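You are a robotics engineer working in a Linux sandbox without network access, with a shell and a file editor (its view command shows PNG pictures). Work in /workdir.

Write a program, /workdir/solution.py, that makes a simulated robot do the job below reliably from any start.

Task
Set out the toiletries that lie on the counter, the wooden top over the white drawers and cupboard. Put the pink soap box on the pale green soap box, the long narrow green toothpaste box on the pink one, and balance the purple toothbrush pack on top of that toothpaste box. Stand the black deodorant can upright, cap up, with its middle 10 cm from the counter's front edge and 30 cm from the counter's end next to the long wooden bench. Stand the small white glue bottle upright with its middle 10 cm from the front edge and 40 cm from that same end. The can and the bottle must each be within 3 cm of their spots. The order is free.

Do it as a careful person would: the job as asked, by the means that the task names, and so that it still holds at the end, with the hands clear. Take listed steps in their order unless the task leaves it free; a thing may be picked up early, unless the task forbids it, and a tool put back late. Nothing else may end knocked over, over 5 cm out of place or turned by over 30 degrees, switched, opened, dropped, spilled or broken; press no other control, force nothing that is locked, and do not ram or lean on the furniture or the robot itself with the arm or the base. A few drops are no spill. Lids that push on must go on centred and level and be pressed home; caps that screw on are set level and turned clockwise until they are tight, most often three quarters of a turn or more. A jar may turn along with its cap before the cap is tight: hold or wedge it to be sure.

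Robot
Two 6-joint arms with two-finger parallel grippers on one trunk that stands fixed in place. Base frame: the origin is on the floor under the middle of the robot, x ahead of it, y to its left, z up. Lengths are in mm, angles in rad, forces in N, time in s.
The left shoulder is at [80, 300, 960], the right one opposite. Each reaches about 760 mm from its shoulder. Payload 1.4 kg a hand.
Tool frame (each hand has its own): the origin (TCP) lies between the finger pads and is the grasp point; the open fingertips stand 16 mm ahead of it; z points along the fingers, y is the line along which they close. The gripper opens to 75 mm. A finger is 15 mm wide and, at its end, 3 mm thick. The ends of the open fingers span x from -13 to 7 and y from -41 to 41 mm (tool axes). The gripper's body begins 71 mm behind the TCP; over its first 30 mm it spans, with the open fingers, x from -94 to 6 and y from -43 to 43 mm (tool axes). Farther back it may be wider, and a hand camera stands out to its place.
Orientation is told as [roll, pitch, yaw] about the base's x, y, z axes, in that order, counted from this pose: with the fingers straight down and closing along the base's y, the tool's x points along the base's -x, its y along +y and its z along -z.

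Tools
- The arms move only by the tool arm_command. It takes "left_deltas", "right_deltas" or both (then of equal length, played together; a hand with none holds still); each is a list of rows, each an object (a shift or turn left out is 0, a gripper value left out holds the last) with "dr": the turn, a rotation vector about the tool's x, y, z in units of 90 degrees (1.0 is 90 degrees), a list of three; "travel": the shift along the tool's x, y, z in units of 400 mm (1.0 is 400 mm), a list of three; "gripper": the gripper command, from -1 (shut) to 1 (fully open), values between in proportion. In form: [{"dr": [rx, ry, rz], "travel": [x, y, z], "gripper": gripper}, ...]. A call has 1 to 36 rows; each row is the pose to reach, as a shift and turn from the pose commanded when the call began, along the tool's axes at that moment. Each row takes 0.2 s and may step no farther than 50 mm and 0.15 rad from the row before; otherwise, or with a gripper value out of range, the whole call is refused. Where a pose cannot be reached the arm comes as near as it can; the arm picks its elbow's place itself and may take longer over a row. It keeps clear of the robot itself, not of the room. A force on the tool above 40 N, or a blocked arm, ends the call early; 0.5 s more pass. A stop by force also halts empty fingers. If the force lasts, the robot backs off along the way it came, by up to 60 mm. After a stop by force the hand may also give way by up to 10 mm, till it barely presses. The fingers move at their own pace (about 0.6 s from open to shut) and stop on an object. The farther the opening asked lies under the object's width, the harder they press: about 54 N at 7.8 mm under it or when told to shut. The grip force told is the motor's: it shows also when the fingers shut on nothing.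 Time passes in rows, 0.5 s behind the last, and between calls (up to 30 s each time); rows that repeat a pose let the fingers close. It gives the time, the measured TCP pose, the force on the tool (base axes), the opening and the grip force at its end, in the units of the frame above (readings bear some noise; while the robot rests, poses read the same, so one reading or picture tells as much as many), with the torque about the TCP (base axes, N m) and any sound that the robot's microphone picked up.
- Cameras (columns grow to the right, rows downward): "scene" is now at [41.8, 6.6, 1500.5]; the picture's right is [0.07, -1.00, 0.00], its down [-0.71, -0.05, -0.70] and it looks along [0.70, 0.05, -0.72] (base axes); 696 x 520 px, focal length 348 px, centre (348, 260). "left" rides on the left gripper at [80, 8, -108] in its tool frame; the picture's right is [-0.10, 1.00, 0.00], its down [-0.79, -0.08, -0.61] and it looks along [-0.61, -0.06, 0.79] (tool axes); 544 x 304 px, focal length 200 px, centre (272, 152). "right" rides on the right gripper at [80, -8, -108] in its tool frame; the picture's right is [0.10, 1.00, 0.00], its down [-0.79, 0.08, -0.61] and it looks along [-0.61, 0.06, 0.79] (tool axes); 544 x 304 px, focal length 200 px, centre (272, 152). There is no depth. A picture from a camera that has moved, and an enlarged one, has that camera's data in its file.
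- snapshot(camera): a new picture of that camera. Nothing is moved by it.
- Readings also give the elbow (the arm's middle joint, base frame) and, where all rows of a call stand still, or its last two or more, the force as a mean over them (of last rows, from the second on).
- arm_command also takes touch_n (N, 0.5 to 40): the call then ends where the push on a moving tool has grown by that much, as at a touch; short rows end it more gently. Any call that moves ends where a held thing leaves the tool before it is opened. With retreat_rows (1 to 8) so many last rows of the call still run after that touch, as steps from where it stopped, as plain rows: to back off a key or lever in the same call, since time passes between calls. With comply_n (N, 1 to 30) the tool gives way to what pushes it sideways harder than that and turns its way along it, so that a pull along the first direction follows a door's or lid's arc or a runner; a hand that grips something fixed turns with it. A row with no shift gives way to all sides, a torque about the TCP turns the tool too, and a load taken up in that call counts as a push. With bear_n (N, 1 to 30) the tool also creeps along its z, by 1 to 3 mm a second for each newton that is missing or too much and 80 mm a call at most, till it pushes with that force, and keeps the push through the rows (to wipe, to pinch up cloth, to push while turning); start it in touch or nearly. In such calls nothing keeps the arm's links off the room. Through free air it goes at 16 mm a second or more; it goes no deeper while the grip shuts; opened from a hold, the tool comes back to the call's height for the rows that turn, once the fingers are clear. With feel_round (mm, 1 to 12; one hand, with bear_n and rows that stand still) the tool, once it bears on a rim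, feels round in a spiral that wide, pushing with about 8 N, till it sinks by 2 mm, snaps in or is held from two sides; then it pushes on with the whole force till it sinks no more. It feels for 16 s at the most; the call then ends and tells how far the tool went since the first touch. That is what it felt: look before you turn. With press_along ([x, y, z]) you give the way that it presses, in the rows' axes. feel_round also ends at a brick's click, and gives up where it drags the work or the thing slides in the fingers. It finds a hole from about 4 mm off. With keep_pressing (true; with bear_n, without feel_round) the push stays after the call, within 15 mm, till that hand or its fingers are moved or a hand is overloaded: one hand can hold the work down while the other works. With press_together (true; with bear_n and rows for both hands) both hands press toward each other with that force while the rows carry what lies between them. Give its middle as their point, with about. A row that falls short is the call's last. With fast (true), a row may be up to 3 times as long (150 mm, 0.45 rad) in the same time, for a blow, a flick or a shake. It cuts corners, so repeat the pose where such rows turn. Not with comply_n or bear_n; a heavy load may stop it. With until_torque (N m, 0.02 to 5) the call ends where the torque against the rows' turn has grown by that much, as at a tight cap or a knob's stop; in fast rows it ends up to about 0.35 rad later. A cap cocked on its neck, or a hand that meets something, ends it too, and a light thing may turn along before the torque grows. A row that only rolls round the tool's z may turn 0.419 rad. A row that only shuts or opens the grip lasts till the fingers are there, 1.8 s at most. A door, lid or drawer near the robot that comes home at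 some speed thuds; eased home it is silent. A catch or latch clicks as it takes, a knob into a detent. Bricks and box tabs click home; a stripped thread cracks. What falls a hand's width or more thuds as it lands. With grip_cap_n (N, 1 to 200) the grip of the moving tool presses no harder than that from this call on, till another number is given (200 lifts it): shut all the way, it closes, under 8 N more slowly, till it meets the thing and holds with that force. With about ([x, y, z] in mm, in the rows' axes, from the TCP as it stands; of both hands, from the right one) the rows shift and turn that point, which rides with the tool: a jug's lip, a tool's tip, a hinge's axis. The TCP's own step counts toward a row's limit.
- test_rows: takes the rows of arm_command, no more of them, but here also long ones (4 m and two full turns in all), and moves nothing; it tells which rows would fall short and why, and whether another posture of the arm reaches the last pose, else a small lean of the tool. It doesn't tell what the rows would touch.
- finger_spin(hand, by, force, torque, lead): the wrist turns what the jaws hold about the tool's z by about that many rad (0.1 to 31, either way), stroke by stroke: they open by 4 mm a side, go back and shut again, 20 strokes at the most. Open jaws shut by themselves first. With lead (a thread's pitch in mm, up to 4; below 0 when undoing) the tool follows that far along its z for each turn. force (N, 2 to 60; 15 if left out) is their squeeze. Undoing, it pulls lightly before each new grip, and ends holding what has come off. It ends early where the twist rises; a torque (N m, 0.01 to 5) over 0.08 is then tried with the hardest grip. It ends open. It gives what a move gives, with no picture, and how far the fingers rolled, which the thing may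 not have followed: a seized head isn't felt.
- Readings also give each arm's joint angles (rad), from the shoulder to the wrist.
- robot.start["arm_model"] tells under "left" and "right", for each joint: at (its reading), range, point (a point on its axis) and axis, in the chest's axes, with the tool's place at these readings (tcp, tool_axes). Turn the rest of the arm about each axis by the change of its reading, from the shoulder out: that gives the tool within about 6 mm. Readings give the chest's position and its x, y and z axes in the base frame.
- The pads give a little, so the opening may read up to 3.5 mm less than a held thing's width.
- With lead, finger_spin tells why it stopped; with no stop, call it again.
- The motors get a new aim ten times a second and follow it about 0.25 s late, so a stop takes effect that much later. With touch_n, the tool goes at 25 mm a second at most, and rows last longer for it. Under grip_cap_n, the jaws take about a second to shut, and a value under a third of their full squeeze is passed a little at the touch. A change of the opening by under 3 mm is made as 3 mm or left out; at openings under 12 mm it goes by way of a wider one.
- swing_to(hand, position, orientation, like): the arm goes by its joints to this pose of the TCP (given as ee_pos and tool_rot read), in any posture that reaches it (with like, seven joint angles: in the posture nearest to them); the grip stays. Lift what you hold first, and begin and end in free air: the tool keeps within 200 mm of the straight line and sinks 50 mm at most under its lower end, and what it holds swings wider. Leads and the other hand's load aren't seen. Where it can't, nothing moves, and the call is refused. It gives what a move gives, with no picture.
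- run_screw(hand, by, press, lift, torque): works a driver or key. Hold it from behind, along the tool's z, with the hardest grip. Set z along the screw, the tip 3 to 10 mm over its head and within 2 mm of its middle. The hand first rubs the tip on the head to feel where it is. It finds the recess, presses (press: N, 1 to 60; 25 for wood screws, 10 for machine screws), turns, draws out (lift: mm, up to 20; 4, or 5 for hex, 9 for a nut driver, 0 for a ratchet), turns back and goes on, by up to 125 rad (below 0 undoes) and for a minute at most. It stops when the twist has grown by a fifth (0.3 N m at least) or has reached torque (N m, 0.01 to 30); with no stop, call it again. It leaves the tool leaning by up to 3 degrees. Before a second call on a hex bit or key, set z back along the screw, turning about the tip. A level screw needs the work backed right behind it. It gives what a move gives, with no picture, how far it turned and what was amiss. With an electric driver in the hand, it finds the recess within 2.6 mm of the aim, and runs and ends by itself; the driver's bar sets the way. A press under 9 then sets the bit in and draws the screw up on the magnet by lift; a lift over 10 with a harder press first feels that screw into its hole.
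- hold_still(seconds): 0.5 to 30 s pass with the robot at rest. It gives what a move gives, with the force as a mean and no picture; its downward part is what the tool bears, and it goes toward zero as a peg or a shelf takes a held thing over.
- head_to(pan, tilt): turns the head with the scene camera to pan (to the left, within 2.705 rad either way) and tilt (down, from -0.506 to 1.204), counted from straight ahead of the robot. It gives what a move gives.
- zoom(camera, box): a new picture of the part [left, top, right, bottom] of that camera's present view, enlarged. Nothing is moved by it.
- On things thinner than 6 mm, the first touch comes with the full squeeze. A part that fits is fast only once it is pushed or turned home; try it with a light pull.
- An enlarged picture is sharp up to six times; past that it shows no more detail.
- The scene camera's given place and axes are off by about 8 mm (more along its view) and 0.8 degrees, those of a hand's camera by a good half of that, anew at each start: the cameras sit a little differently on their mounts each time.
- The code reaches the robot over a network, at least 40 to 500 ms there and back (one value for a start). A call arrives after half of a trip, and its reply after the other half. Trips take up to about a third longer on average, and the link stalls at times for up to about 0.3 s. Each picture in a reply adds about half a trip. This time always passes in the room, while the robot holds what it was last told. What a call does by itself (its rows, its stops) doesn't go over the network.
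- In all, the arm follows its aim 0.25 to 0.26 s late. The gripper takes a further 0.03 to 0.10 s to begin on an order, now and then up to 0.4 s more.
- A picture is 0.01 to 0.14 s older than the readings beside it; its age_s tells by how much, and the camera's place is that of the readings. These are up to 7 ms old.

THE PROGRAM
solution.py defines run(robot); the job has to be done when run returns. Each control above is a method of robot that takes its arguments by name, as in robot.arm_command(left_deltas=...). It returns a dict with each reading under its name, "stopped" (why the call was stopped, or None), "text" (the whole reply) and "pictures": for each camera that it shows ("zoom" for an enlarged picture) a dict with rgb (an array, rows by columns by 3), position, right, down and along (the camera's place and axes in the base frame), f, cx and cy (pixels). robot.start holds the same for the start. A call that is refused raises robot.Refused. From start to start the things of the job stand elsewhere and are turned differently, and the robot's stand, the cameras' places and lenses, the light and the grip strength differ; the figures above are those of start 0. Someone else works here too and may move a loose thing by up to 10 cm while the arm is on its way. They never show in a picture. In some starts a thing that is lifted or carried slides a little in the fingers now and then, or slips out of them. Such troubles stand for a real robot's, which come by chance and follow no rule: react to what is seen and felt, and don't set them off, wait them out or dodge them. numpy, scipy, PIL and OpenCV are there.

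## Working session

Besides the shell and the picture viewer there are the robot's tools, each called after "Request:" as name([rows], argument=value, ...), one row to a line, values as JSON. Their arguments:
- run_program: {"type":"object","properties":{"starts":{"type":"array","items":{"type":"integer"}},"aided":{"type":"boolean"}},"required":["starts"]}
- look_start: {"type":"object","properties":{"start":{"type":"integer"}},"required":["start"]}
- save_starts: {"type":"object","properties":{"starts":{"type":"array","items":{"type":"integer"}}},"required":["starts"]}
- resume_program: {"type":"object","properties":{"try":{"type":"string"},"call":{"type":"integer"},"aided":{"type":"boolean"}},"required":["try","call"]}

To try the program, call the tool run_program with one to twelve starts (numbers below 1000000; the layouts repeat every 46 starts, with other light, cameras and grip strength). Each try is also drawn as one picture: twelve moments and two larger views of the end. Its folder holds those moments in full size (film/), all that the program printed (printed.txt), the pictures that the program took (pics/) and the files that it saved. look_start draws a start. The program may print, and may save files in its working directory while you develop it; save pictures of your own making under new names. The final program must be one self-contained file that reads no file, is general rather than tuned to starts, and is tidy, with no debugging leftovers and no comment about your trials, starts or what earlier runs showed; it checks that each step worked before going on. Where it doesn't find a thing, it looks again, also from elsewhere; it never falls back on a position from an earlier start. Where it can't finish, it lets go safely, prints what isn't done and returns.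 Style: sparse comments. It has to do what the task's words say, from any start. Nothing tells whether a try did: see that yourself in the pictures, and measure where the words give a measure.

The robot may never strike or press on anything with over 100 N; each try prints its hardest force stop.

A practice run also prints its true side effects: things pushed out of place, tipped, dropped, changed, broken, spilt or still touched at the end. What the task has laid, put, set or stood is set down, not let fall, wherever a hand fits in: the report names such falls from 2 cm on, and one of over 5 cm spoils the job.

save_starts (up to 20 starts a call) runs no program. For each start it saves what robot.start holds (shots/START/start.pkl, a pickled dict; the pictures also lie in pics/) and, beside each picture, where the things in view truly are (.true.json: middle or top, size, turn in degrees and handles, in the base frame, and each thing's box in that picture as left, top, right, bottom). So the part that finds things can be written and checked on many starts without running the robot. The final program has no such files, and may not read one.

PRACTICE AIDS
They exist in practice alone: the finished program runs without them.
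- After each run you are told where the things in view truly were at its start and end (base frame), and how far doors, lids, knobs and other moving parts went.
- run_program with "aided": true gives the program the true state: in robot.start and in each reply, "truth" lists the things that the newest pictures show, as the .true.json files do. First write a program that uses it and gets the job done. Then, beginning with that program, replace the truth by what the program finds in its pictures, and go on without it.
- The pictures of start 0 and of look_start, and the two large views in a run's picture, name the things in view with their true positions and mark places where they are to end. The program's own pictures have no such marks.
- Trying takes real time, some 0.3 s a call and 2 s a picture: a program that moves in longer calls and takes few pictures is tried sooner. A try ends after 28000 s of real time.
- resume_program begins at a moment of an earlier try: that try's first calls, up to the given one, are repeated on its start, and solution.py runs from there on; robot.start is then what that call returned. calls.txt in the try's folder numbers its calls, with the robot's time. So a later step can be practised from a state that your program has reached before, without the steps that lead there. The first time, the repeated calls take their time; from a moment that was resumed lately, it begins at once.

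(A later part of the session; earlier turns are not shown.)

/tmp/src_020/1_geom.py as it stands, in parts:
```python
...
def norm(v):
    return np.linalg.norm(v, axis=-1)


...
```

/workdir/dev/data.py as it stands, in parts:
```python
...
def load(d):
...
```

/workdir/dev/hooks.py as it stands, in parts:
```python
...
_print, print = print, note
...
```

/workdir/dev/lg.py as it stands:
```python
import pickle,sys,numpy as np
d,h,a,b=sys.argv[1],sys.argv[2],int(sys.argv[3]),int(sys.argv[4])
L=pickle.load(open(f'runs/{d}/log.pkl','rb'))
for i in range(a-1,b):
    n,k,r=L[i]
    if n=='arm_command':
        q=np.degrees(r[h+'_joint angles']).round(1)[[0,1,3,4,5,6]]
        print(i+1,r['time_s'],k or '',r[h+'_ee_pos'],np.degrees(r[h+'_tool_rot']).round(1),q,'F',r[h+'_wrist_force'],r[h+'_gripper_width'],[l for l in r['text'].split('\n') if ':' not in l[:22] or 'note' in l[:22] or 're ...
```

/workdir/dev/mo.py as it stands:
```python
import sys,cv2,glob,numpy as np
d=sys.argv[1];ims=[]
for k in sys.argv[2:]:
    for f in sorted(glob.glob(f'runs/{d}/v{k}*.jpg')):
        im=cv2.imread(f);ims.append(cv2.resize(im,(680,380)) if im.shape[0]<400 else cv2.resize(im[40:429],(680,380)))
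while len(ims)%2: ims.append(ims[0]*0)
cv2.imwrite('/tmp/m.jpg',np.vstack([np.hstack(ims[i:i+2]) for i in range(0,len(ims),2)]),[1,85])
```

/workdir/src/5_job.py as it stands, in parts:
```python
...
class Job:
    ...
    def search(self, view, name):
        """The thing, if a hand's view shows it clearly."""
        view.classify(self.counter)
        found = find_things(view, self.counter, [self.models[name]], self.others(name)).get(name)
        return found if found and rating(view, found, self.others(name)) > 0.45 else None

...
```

```bash
cd /workdir && python dev/mo.py 022_start129 056_look 059_held 063_held 093_held; sed -n '/^\[10[0-9]\] FETCH paste/,/^\[165\]/p' runs/022_start128/notes.txt | cut -c1-170; sed -n '/FETCH glue/,/FETCH pink/p' runs/022_start130/notes.txt | grep -vE "^\[[0-9]+\] look" | cut -c1-170
```

```text
[52] FETCH glue left cost 12.4 tilt 48 lean 0 q [-13  50  47  52 -40 -49] [  0.3   3.7 -13.4]
[62]   glide 39 x 3 left [-1.9 -0.1 -1.3] F [ 7.9 -2.1  1.7]
[64]   grip 41.9 12.9
[65]   glide 60 x 1 left [ 1.7 -0.5  7.7] F [-11.3   5.6  -4.7]
[66] held glue moved [-0.2  0.2 -0. ] [ 0.2 -0.4 -0.1] [ 0.8 34. ] w 41.9
[69] held glue moved [-0.1 -0.1  0.3] [-0.  -0.   0.1] [ 0.9 34. ] w 41.9
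[72] held glue moved [-0.5 -0.2  0.1] [-0.   0.2  0.1] [ 0.9 34. ] w 41.9
[74]   glide down glue True 2 dz -1.2 left [-4.7  1.   0. ] [-0.9 -1.6  0.8] F [2.5 0.4 2.6]
[76]   glide 60 x 1 left [ 3.1 -0.6  9.6] F [ 6.3 -1.4 -1.7]
[80] survey juice:0.55 can:0.93 drink:0.58 glue:0.84 paste:0.79 green:0.96 pink:0.73 pack:0.91  
[80] FETCH glue left cost 2.0 tilt 38 lean 0 q [-18  43  56  46  -9 -16] [-2.2  2.1 -7.8]
[88]   glide 23 x 3 left [1.1 0.8 3.6] F [-8.   4.4 -5. ]
[92]   glide 4 x 3 left [-2.8 -0.2 -1.7] F [ 5.9 -2.   2. ]
[96]   glide 4 x 3 left [ 1.  -1.1  1.1] F [-4.8  1.8 -2.5]
[101]   grip 34.2 9.8
[102]   glide 60 x 1 left [ 1.6 -2.5 10.5] F [-1.2  1.  -3.7]
[103] held glue moved [ 0.4 -0.4  1.9] [ 0.1 -1.   0.2] [ 0.9 35. ] w 34.2
[105] held glue moved [ 0.6 -0.1  1.2] [ 0.3 -0.5  0.3] [ 0.9 37. ] w 34.0
[108] held glue moved [0.2 0.  0.1] [ 0.1 -0.3  0.2] [ 0.9 36. ] w 34.0
[111]   glide down glue True 3 dz 3.9 left [-9.2  0.8  0. ] [ 1.  -2.8 -0.2] F [ 1.7 -0.9  4. ]
[113]   glide 60 x 1 left [ 7.1 -1.9 12.3] F [-2.8  1.9 -3. ]
[118] survey juice:0.52 can:0.93 drink:0.58 glue:0.85[-3.   0.5  0. ] paste:0.75 green:0.96 pink:0.79 pack:0.91  
[118] FETCH pink left cost 11.1 tilt 51 lean 5 q [-18  23 101  12  30  32] [-3.8  0.3  9.6]
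```

View /tmp/m.jpg

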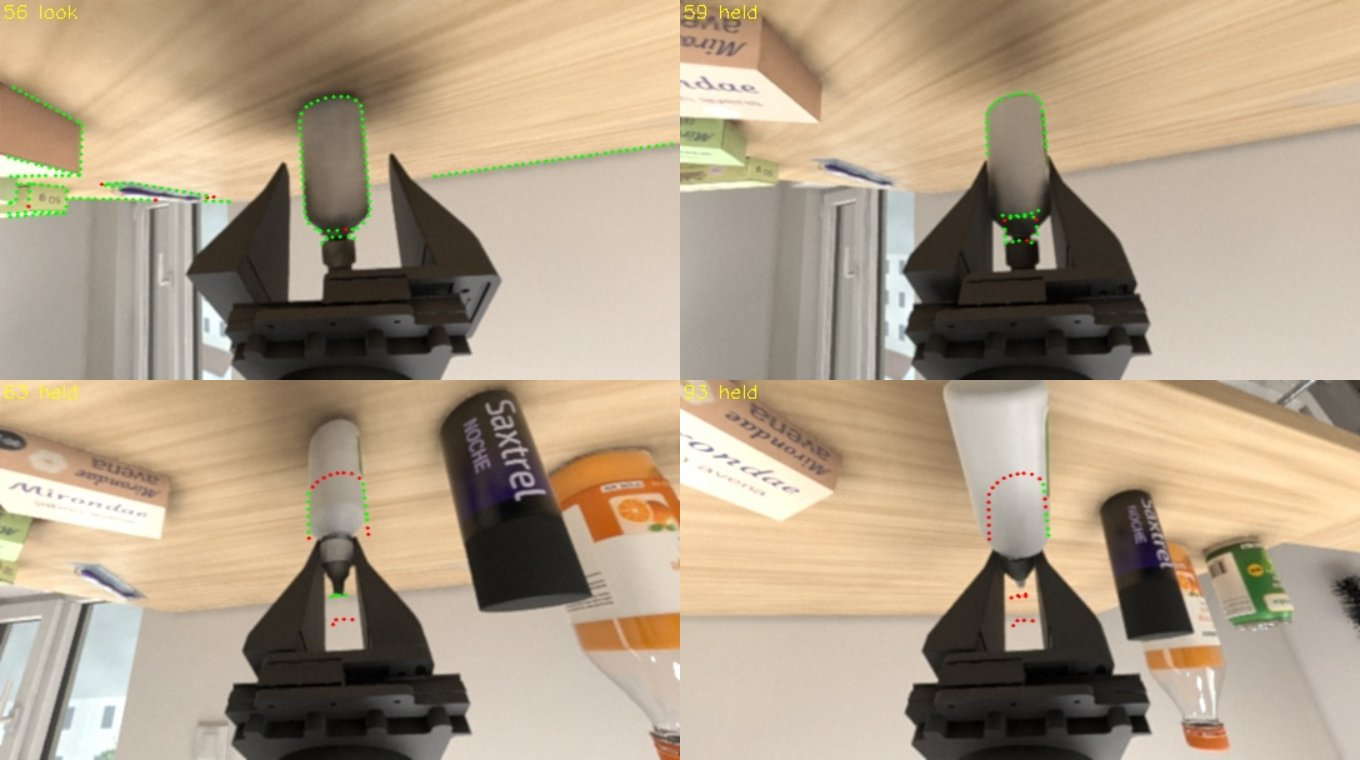

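```bash
cd /workdir && python dev/lg.py 022_start130 left 106 113 | sed -E 's/\{.*\}/B/' | cut -c1-125; grep -hE "glide down (can|glue) True" runs/022_*/notes.txt | grep -v 129 | cut -d' ' -f5- | cut -c1-100 | head -30; python - <<'E'
import glob,re,pickle,numpy as np,collections
S=collections.defaultdict(list)
for f in sorted(glob.glob('/workdir/runs/02[02]_*/notes.txt')+glob.glob('/workdir/runs/019_*/notes.txt')):
    if '129' in f: continue
    for l in open(f):
        m=re.search(r'held (\w+) moved \[(.*?)\] \[(.*?)\] \[(.*?)\]',l)
        if m:
            s,n=map(float,m[4].split());d=np.array(m[2].split(),float);r=np.array(m[3].split(),float)
            S[m[1]].append((s,n))
            if s<.75 or np.linalg.norm(d[[0,2]])>5: print(f.split('/')[-2],l.strip()[:110])
for k,v in S.items(): v=np.array(v);print(k,len(v),np.percentile(v[:,0],[0,5,50]),np.percentile(v[:,1],[0,5,50]))
F=[]
for f in sorted(glob.glob('/workdir/runs/02[02]_*/log.pkl')+glob.glob('/workdir/runs/019_*/log.pkl')):
    if '129' in f: continue
    for i,(n,k,r) in enumerate(pickle.load(open(f,'rb'))):
        if n=='arm_command':
            for h in('left','right'):
                z=r[h+'_wrist_force'][2];F.append(z)
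                if z>8: print(f.split('/')[-2],i+1,h,r[h+'_wrist_force'],r[h+'_ee_pos'])
print(np.percentile(F,[0,1,50,99,99.9]))
E
```

```text
106 167.0  [529.7, 192.7, 960.9] [ -1.1 -34.1  -1.9] [13.9 25.3 81.7 39.4 95.6 10. ] F [-4.0, 0.5, -1.5] 34.0 ["left joints a
107 168.1  [531.6, 193.5, 953.9] [ -1.4 -33.4  -1.7] [13.6 26.3 81.5 39.1 95.2 10. ] F [-10.2, 1.8, -3.0] 34.0 ["left joints 
109 170.6 B [533.5, 193.2, 941.0] [ -1.5 -33.9  -1.6] [13.6 26.6 84.1 35.7 95.2 10. ] F [0.6, 0.5, 0.8] 34.0 ["left joints al
110 172.4 B [537.9, 192.4, 936.6] [ -1.8 -35.1  -1.4] [13.6 26.7 85.6 32.9 95.2 10. ] F [0.7, -0.7, 3.6] 34.0 ["left joints a
111 174.2 B [540.7, 191.5, 936.1] [ -2.1 -36.1  -1.3] [13.6 26.7 86.1 31.4 95.2 10. ] F [1.7, -0.9, 4.0] 34.0 ["left joints a
112 175.4  [540.0, 191.6, 934.5] [ -2.1 -35.8  -1.3] [13.6 26.7 86.3 31.5 95.1 10. ] F [0.9, -0.3, 2.6] 62.0 ["left joints al
113 177.4  [508.3, 196.3, 976.8] [ -1.1 -33.7  -2. ] [14.1 20.4 84.6 41.7 95.5 10. ] F [-2.8, 1.9, -3.0] 62.0 ["left joints a
down can True 2 dz -4.6 left [-2.3 -1.7  0. ] [-0.5  1.4 -0.2] F [-1.3  0.8  2.1]
down glue True 2 dz 1.3 left [-3.5  0.8  0. ] [ 0.7 -0.9 -0.5] F [0.9 0.1 2.2]
down can True 2 dz -1.6 left [-0.1  0.1  0. ] [-0.5  0.9 -0.8] F [ 0.7 -0.1  2.5]
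down glue True 4 dz 38.9 left [-3.   0.4  0. ] [-0.4 -0.6  0.3] F [1.1 0.  4.3]
down can True 3 dz -1.1 left [-3.2 -0.6  0. ] [-1.7  1.3 -2.4] F [ 0.5 -1.   2.4]
down glue True 2 dz -1.2 left [-4.7  1.   0. ] [-0.9 -1.6  0.8] F [2.5 0.4 2.6]
down glue True 3 dz 3.9 left [-9.2  0.8  0. ] [ 1.  -2.8 -0.2] F [ 1.7 -0.9  4. ]
down can True 2 dz -1.1 left [-2.1 -0.1  0. ] [ 0.   0.9 -1. ] F [ 0.  -0.2  2.8]
down glue True 2 dz 1.6 left [-6.4 -0.2  0. ] [ 0.5 -1.  -1. ] F [ 1.5 -0.7  3.7]
down can True 2 dz -2.1 left [-2.1  0.2  0. ] [-0.7  1.8 -0.3] F [-0.9  0.8  3.3]
down glue True 3 dz 5.0 left [-4.5  2.1  0. ] [ 0.2 -1.1 -0.7] F [ 0.2 -0.8  3.4]
down can True 3 dz -5.8 left [-0.9  0.5  0. ] [-0.7  0.8 -1.6] F [-0.6  0.4  2.5]
down glue True 2 dz 0.5 left [-2.6 -1.1  0. ] [-0.3 -0.2 -0.8] F [ 0.8 -0.1  1.7]
down can True 2 dz -2.7 left [-3.6  2.1  0. ] [-0.4  0.5 -0.4] F [ 0.6 -1.3  2.6]
down glue True 2 dz 2.8 left [-3.9  2.8  0. ] [ 1.1 -1.3 -0.4] F [ 0.3 -0.6  2.9]
down can True 2 dz -1.4 left [ 2.5 -1.9  0. ] [-0.4  1.  -0.5] F [ 1.  -0.7  1.9]
down glue True 3 dz 2.3 left [-6.3 -0.4  0. ] [ 0.9 -1.7 -2.3] F [ 1.7 -1.6  2.9]
down can True 2 dz -1.9 left [-1.9  1.3  0. ] [-0.2  0.8 -0.5] F [-1.  -1.7  3.1]
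down glue True 2 dz 1.5 left [-4.3 -0.9  0. ] [ 0.5 -0.8 -1.3] F [ 2.4 -2.4  4.2]
down can True 2 dz -2.0 left [-1.8 -0.7  0. ] [-0.4  1.2 -0.7] F [ 1.1 -0.9  3.5]
down glue True 2 dz 0.3 left [-5.6  1.1  0. ] [-0.1 -1.3 -0.2] F [ 0.  -0.2  3.4]
down can True 2 dz -14.3 left [-2.5 -1.8  0. ] [-0.8  1.3 -0.6] F [-0.4 -2.8  2.9]
down glue True 2 dz 1.3 left [-4.   2.2  0. ] [ 0.3 -1.6 -0.7] F [ 1.1 -0.7  1.7]
down can True 3 dz -0.6 left [-3.4  0.2  0. ] [-0.8  1.7 -0.8] F [-1.1 -0.3  2.6]
down glue True 2 dz 2.0 left [-5.   1.5  0. ] [ 0.9 -0.9 -1. ] F [ 1.1 -1.2  2.6]
019_start113 [117] held paste moved [2.5 0.1 9. ] [ 0.6 -0.6 -0.2] [ 1. 77.] w 38.9
020_start119 [131] held pink moved [9.7 0.1 7.4] [ 0.3 15.5 -0.4] [ 1. 60.] w 63.1
020_start121 [146] held pack moved [-5.7  0.   6.6] [ 1.1 -0.1 -0.8] [ 0.9 65. ] w 19.6
020_start142 [90] held glue moved [5.6 0.2 0.9] [-0.1 -0.6 -0.1] [ 0.9 46. ] w 30.7
022_start132 [65] held glue moved [ 0.4 -0.1 -0.3] [-0.2 -0.3  0. ] [ 0.7 42. ] w 38.1
022_start137 [140] held pink moved [ 5.2  0.3 10.6] [-0.8 -0.5  0.6] [ 1. 72.] w 63.4
can 122 [0.9 1.  1. ] [36.  38.1 51. ]
glue 108 [0.7 0.8 0.9] [16.  23.7 34. ]
pink 111 [0.9 0.9 1. ] [49.  55.5 66. ]
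paste 106 [0.9 1.  1. ] [38.   46.25 70.  ]
pack 107 [0.8 0.9 1. ] [18. 23. 40.]
020_start119 40 left [-1.9, -0.1, 10.9] [493.8, 296.0, 970.2]
020_start119 51 left [0.3, 1.4, 8.4] [495.8, 296.9, 970.8]
[-10.9    -5.213   0.8     4.3     5.7  ]
```

```bash
cd /workdir && sed -n '/FETCH paste/,/FETCH pack/p' runs/022_start128/notes.txt | cut -c1-160
```

```text
[123] FETCH paste right cost 7.1 tilt 32 lean -5 q [-12  30  76  66 -36 -95] [5.9 0.3 9.3]
[127] look r d [-1.9  8.   7.4  2.6  1.2  0.6] counter:1.00/63 can:1.00/3 glue:0.84/11 pink:0.93/23 paste:1.00/47 green:0.91/18 pack:1.00/45
[130]   glide 29 x 3 left [-0.6  1.4 -2.2] F [ 0.3  0.2 -1.5]
[131] look r d [-0.   3.5 -1.7  0.1 -0.  -0.2] counter:1.00/67 pink:0.94/20 paste:0.99/72 green:0.90/15 pack:1.00/42
[134]   glide 38 x 3 left [ 1.9 -0.1  2.1] F [ 2.6  0.3 -1.4]
[135] look r d [-0.7 -0.2 -0.7 -0.3 -0.   0.2] counter:0.74/148 pink:1.00/6 paste:0.99/96 green:0.96/16 pack:0.97/33
[136]   grip 39.4 16.2
[137]   glide 60 x 1 left [ 2.6 -0.8  2.6] F [-5.2  2.7 -2.9]
[138] held paste moved [-1.3 -0.2 -0.2] [-1.4 -0.5  0.2] [ 1. 84.] w 39.4
[140] held paste moved [0.  0.3 0.1] [-0.4  0.   0. ] [ 1. 84.] w 39.4
[140] look r d [ 4.2  6.1 -2.2 -2.5 -1.6 -1.3] counter:1.00/64 pink:0.85/22
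[143] held paste moved [ 0.1  0.  -0.3] [-0.2 -0.1  0.1] [ 1. 84.] w 39.4
[143] look r d [-0.1 -0.1 -0.7 -0.2  0.2  0.2] counter:1.00/61 glue:1.00/2 pink:0.61/29 green:0.50/2
[144]   glide 17 x 1 left [-0.6  1.9 -3.8] F [-4.1 -0.5 -1.9]
[144]   glide down paste True 1 dz 0.0 left [-0.6  1.9 -1.3] [ 0.6 -0.3  0.3] F [-4.1 -0.5 -1.9]
[150] survey juice:0.57 paste:0.82[ 47.5 -38.7 -62. ] can:0.92 drink:0.56 glue:0.72 pink:0.47[-4.9  3.5  0. ] green:0.77 pack:0.90  
[150] FETCH paste right cost 11.6 tilt 45 lean 0 q [  3  24  93  37 -45 -61] [-51.8  -0.    5.3]
[154] look r d [ -2.1 -10.9   0.8   1.9   1.6   0.7] counter:1.00/66 paste:0.15/44 can:0.70/3 glue:0.39/7 pink:0.75/37 green:0.95/29 pack:1.00/22
[154] Trying again: the toothpaste box is not where it was seen
[158] survey juice:0.54 can:0.92 drink:0.57 glue:0.71 pink:0.74 paste:0.89[-49.   22.3  62. ] green:0.77 pack:0.90  
[158] FETCH pack right cost 6.1 tilt 43 lean 0 q [ 3 46 60 28 22 28] [ 0.8  0.  12.9]
```

```bash
cd /workdir && python dev/mo.py 022_start128 135_look 140_look 143_look 150 ; python dev/lg.py 022_start128 right 137 146 | cut -c1-125
```

```text
137 259.8  [488.6, -359.8, 984.8] [-11.7 -32.2  88.8] [-15.4  30.1  66.6  78.7  56.2 -99.4] F [-5.2, 2.7, -2.9] 39.4 ["right 
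139 264.5  [471.5, -78.9, 1038.4] [ -8.9 -32.9  78.5] [ 25.   26.4  61.5  64.1  70.2 -45.9] F [-1.1, -0.2, 0.6] 39.4 ["right 
141 267.4  [471.1, -84.4, 1009.1] [ -6.2 -35.1  78. ] [ 22.9  24.8  70.8  57.4  66.  -47.3] F [-4.4, -1.2, -4.5] 39.4 ["right
142 268.5  [468.4, -82.9, 1010.0] [ -6.2 -35.2  78.2] [ 23.3  24.4  71.2  57.3  66.  -47.1] F [6.5, 2.6, 1.0] 39.4 ["right jo
144 271.7  [469.9, -86.8, 996.4] [ -7.  -35.7  77.3] [ 22.8  22.7  77.   51.9  66.4 -46.2] F [-4.1, -0.5, -1.9] 39.3 ["right 
145 273.1  [469.8, -86.8, 996.4] [ -7.1 -35.7  77.3] [ 22.8  22.7  77.   51.9  66.4 -46.2] F [-1.6, -0.3, -2.3] 70.3 ["right 
146 275.4  [460.5, -106.3, 1054.7] [ -7.4 -35.8  77.5] [ 20.8  21.3  65.5  65.3  65.6 -48.1] F [0.3, 2.1, -0.4] 70.3 ["right 
```

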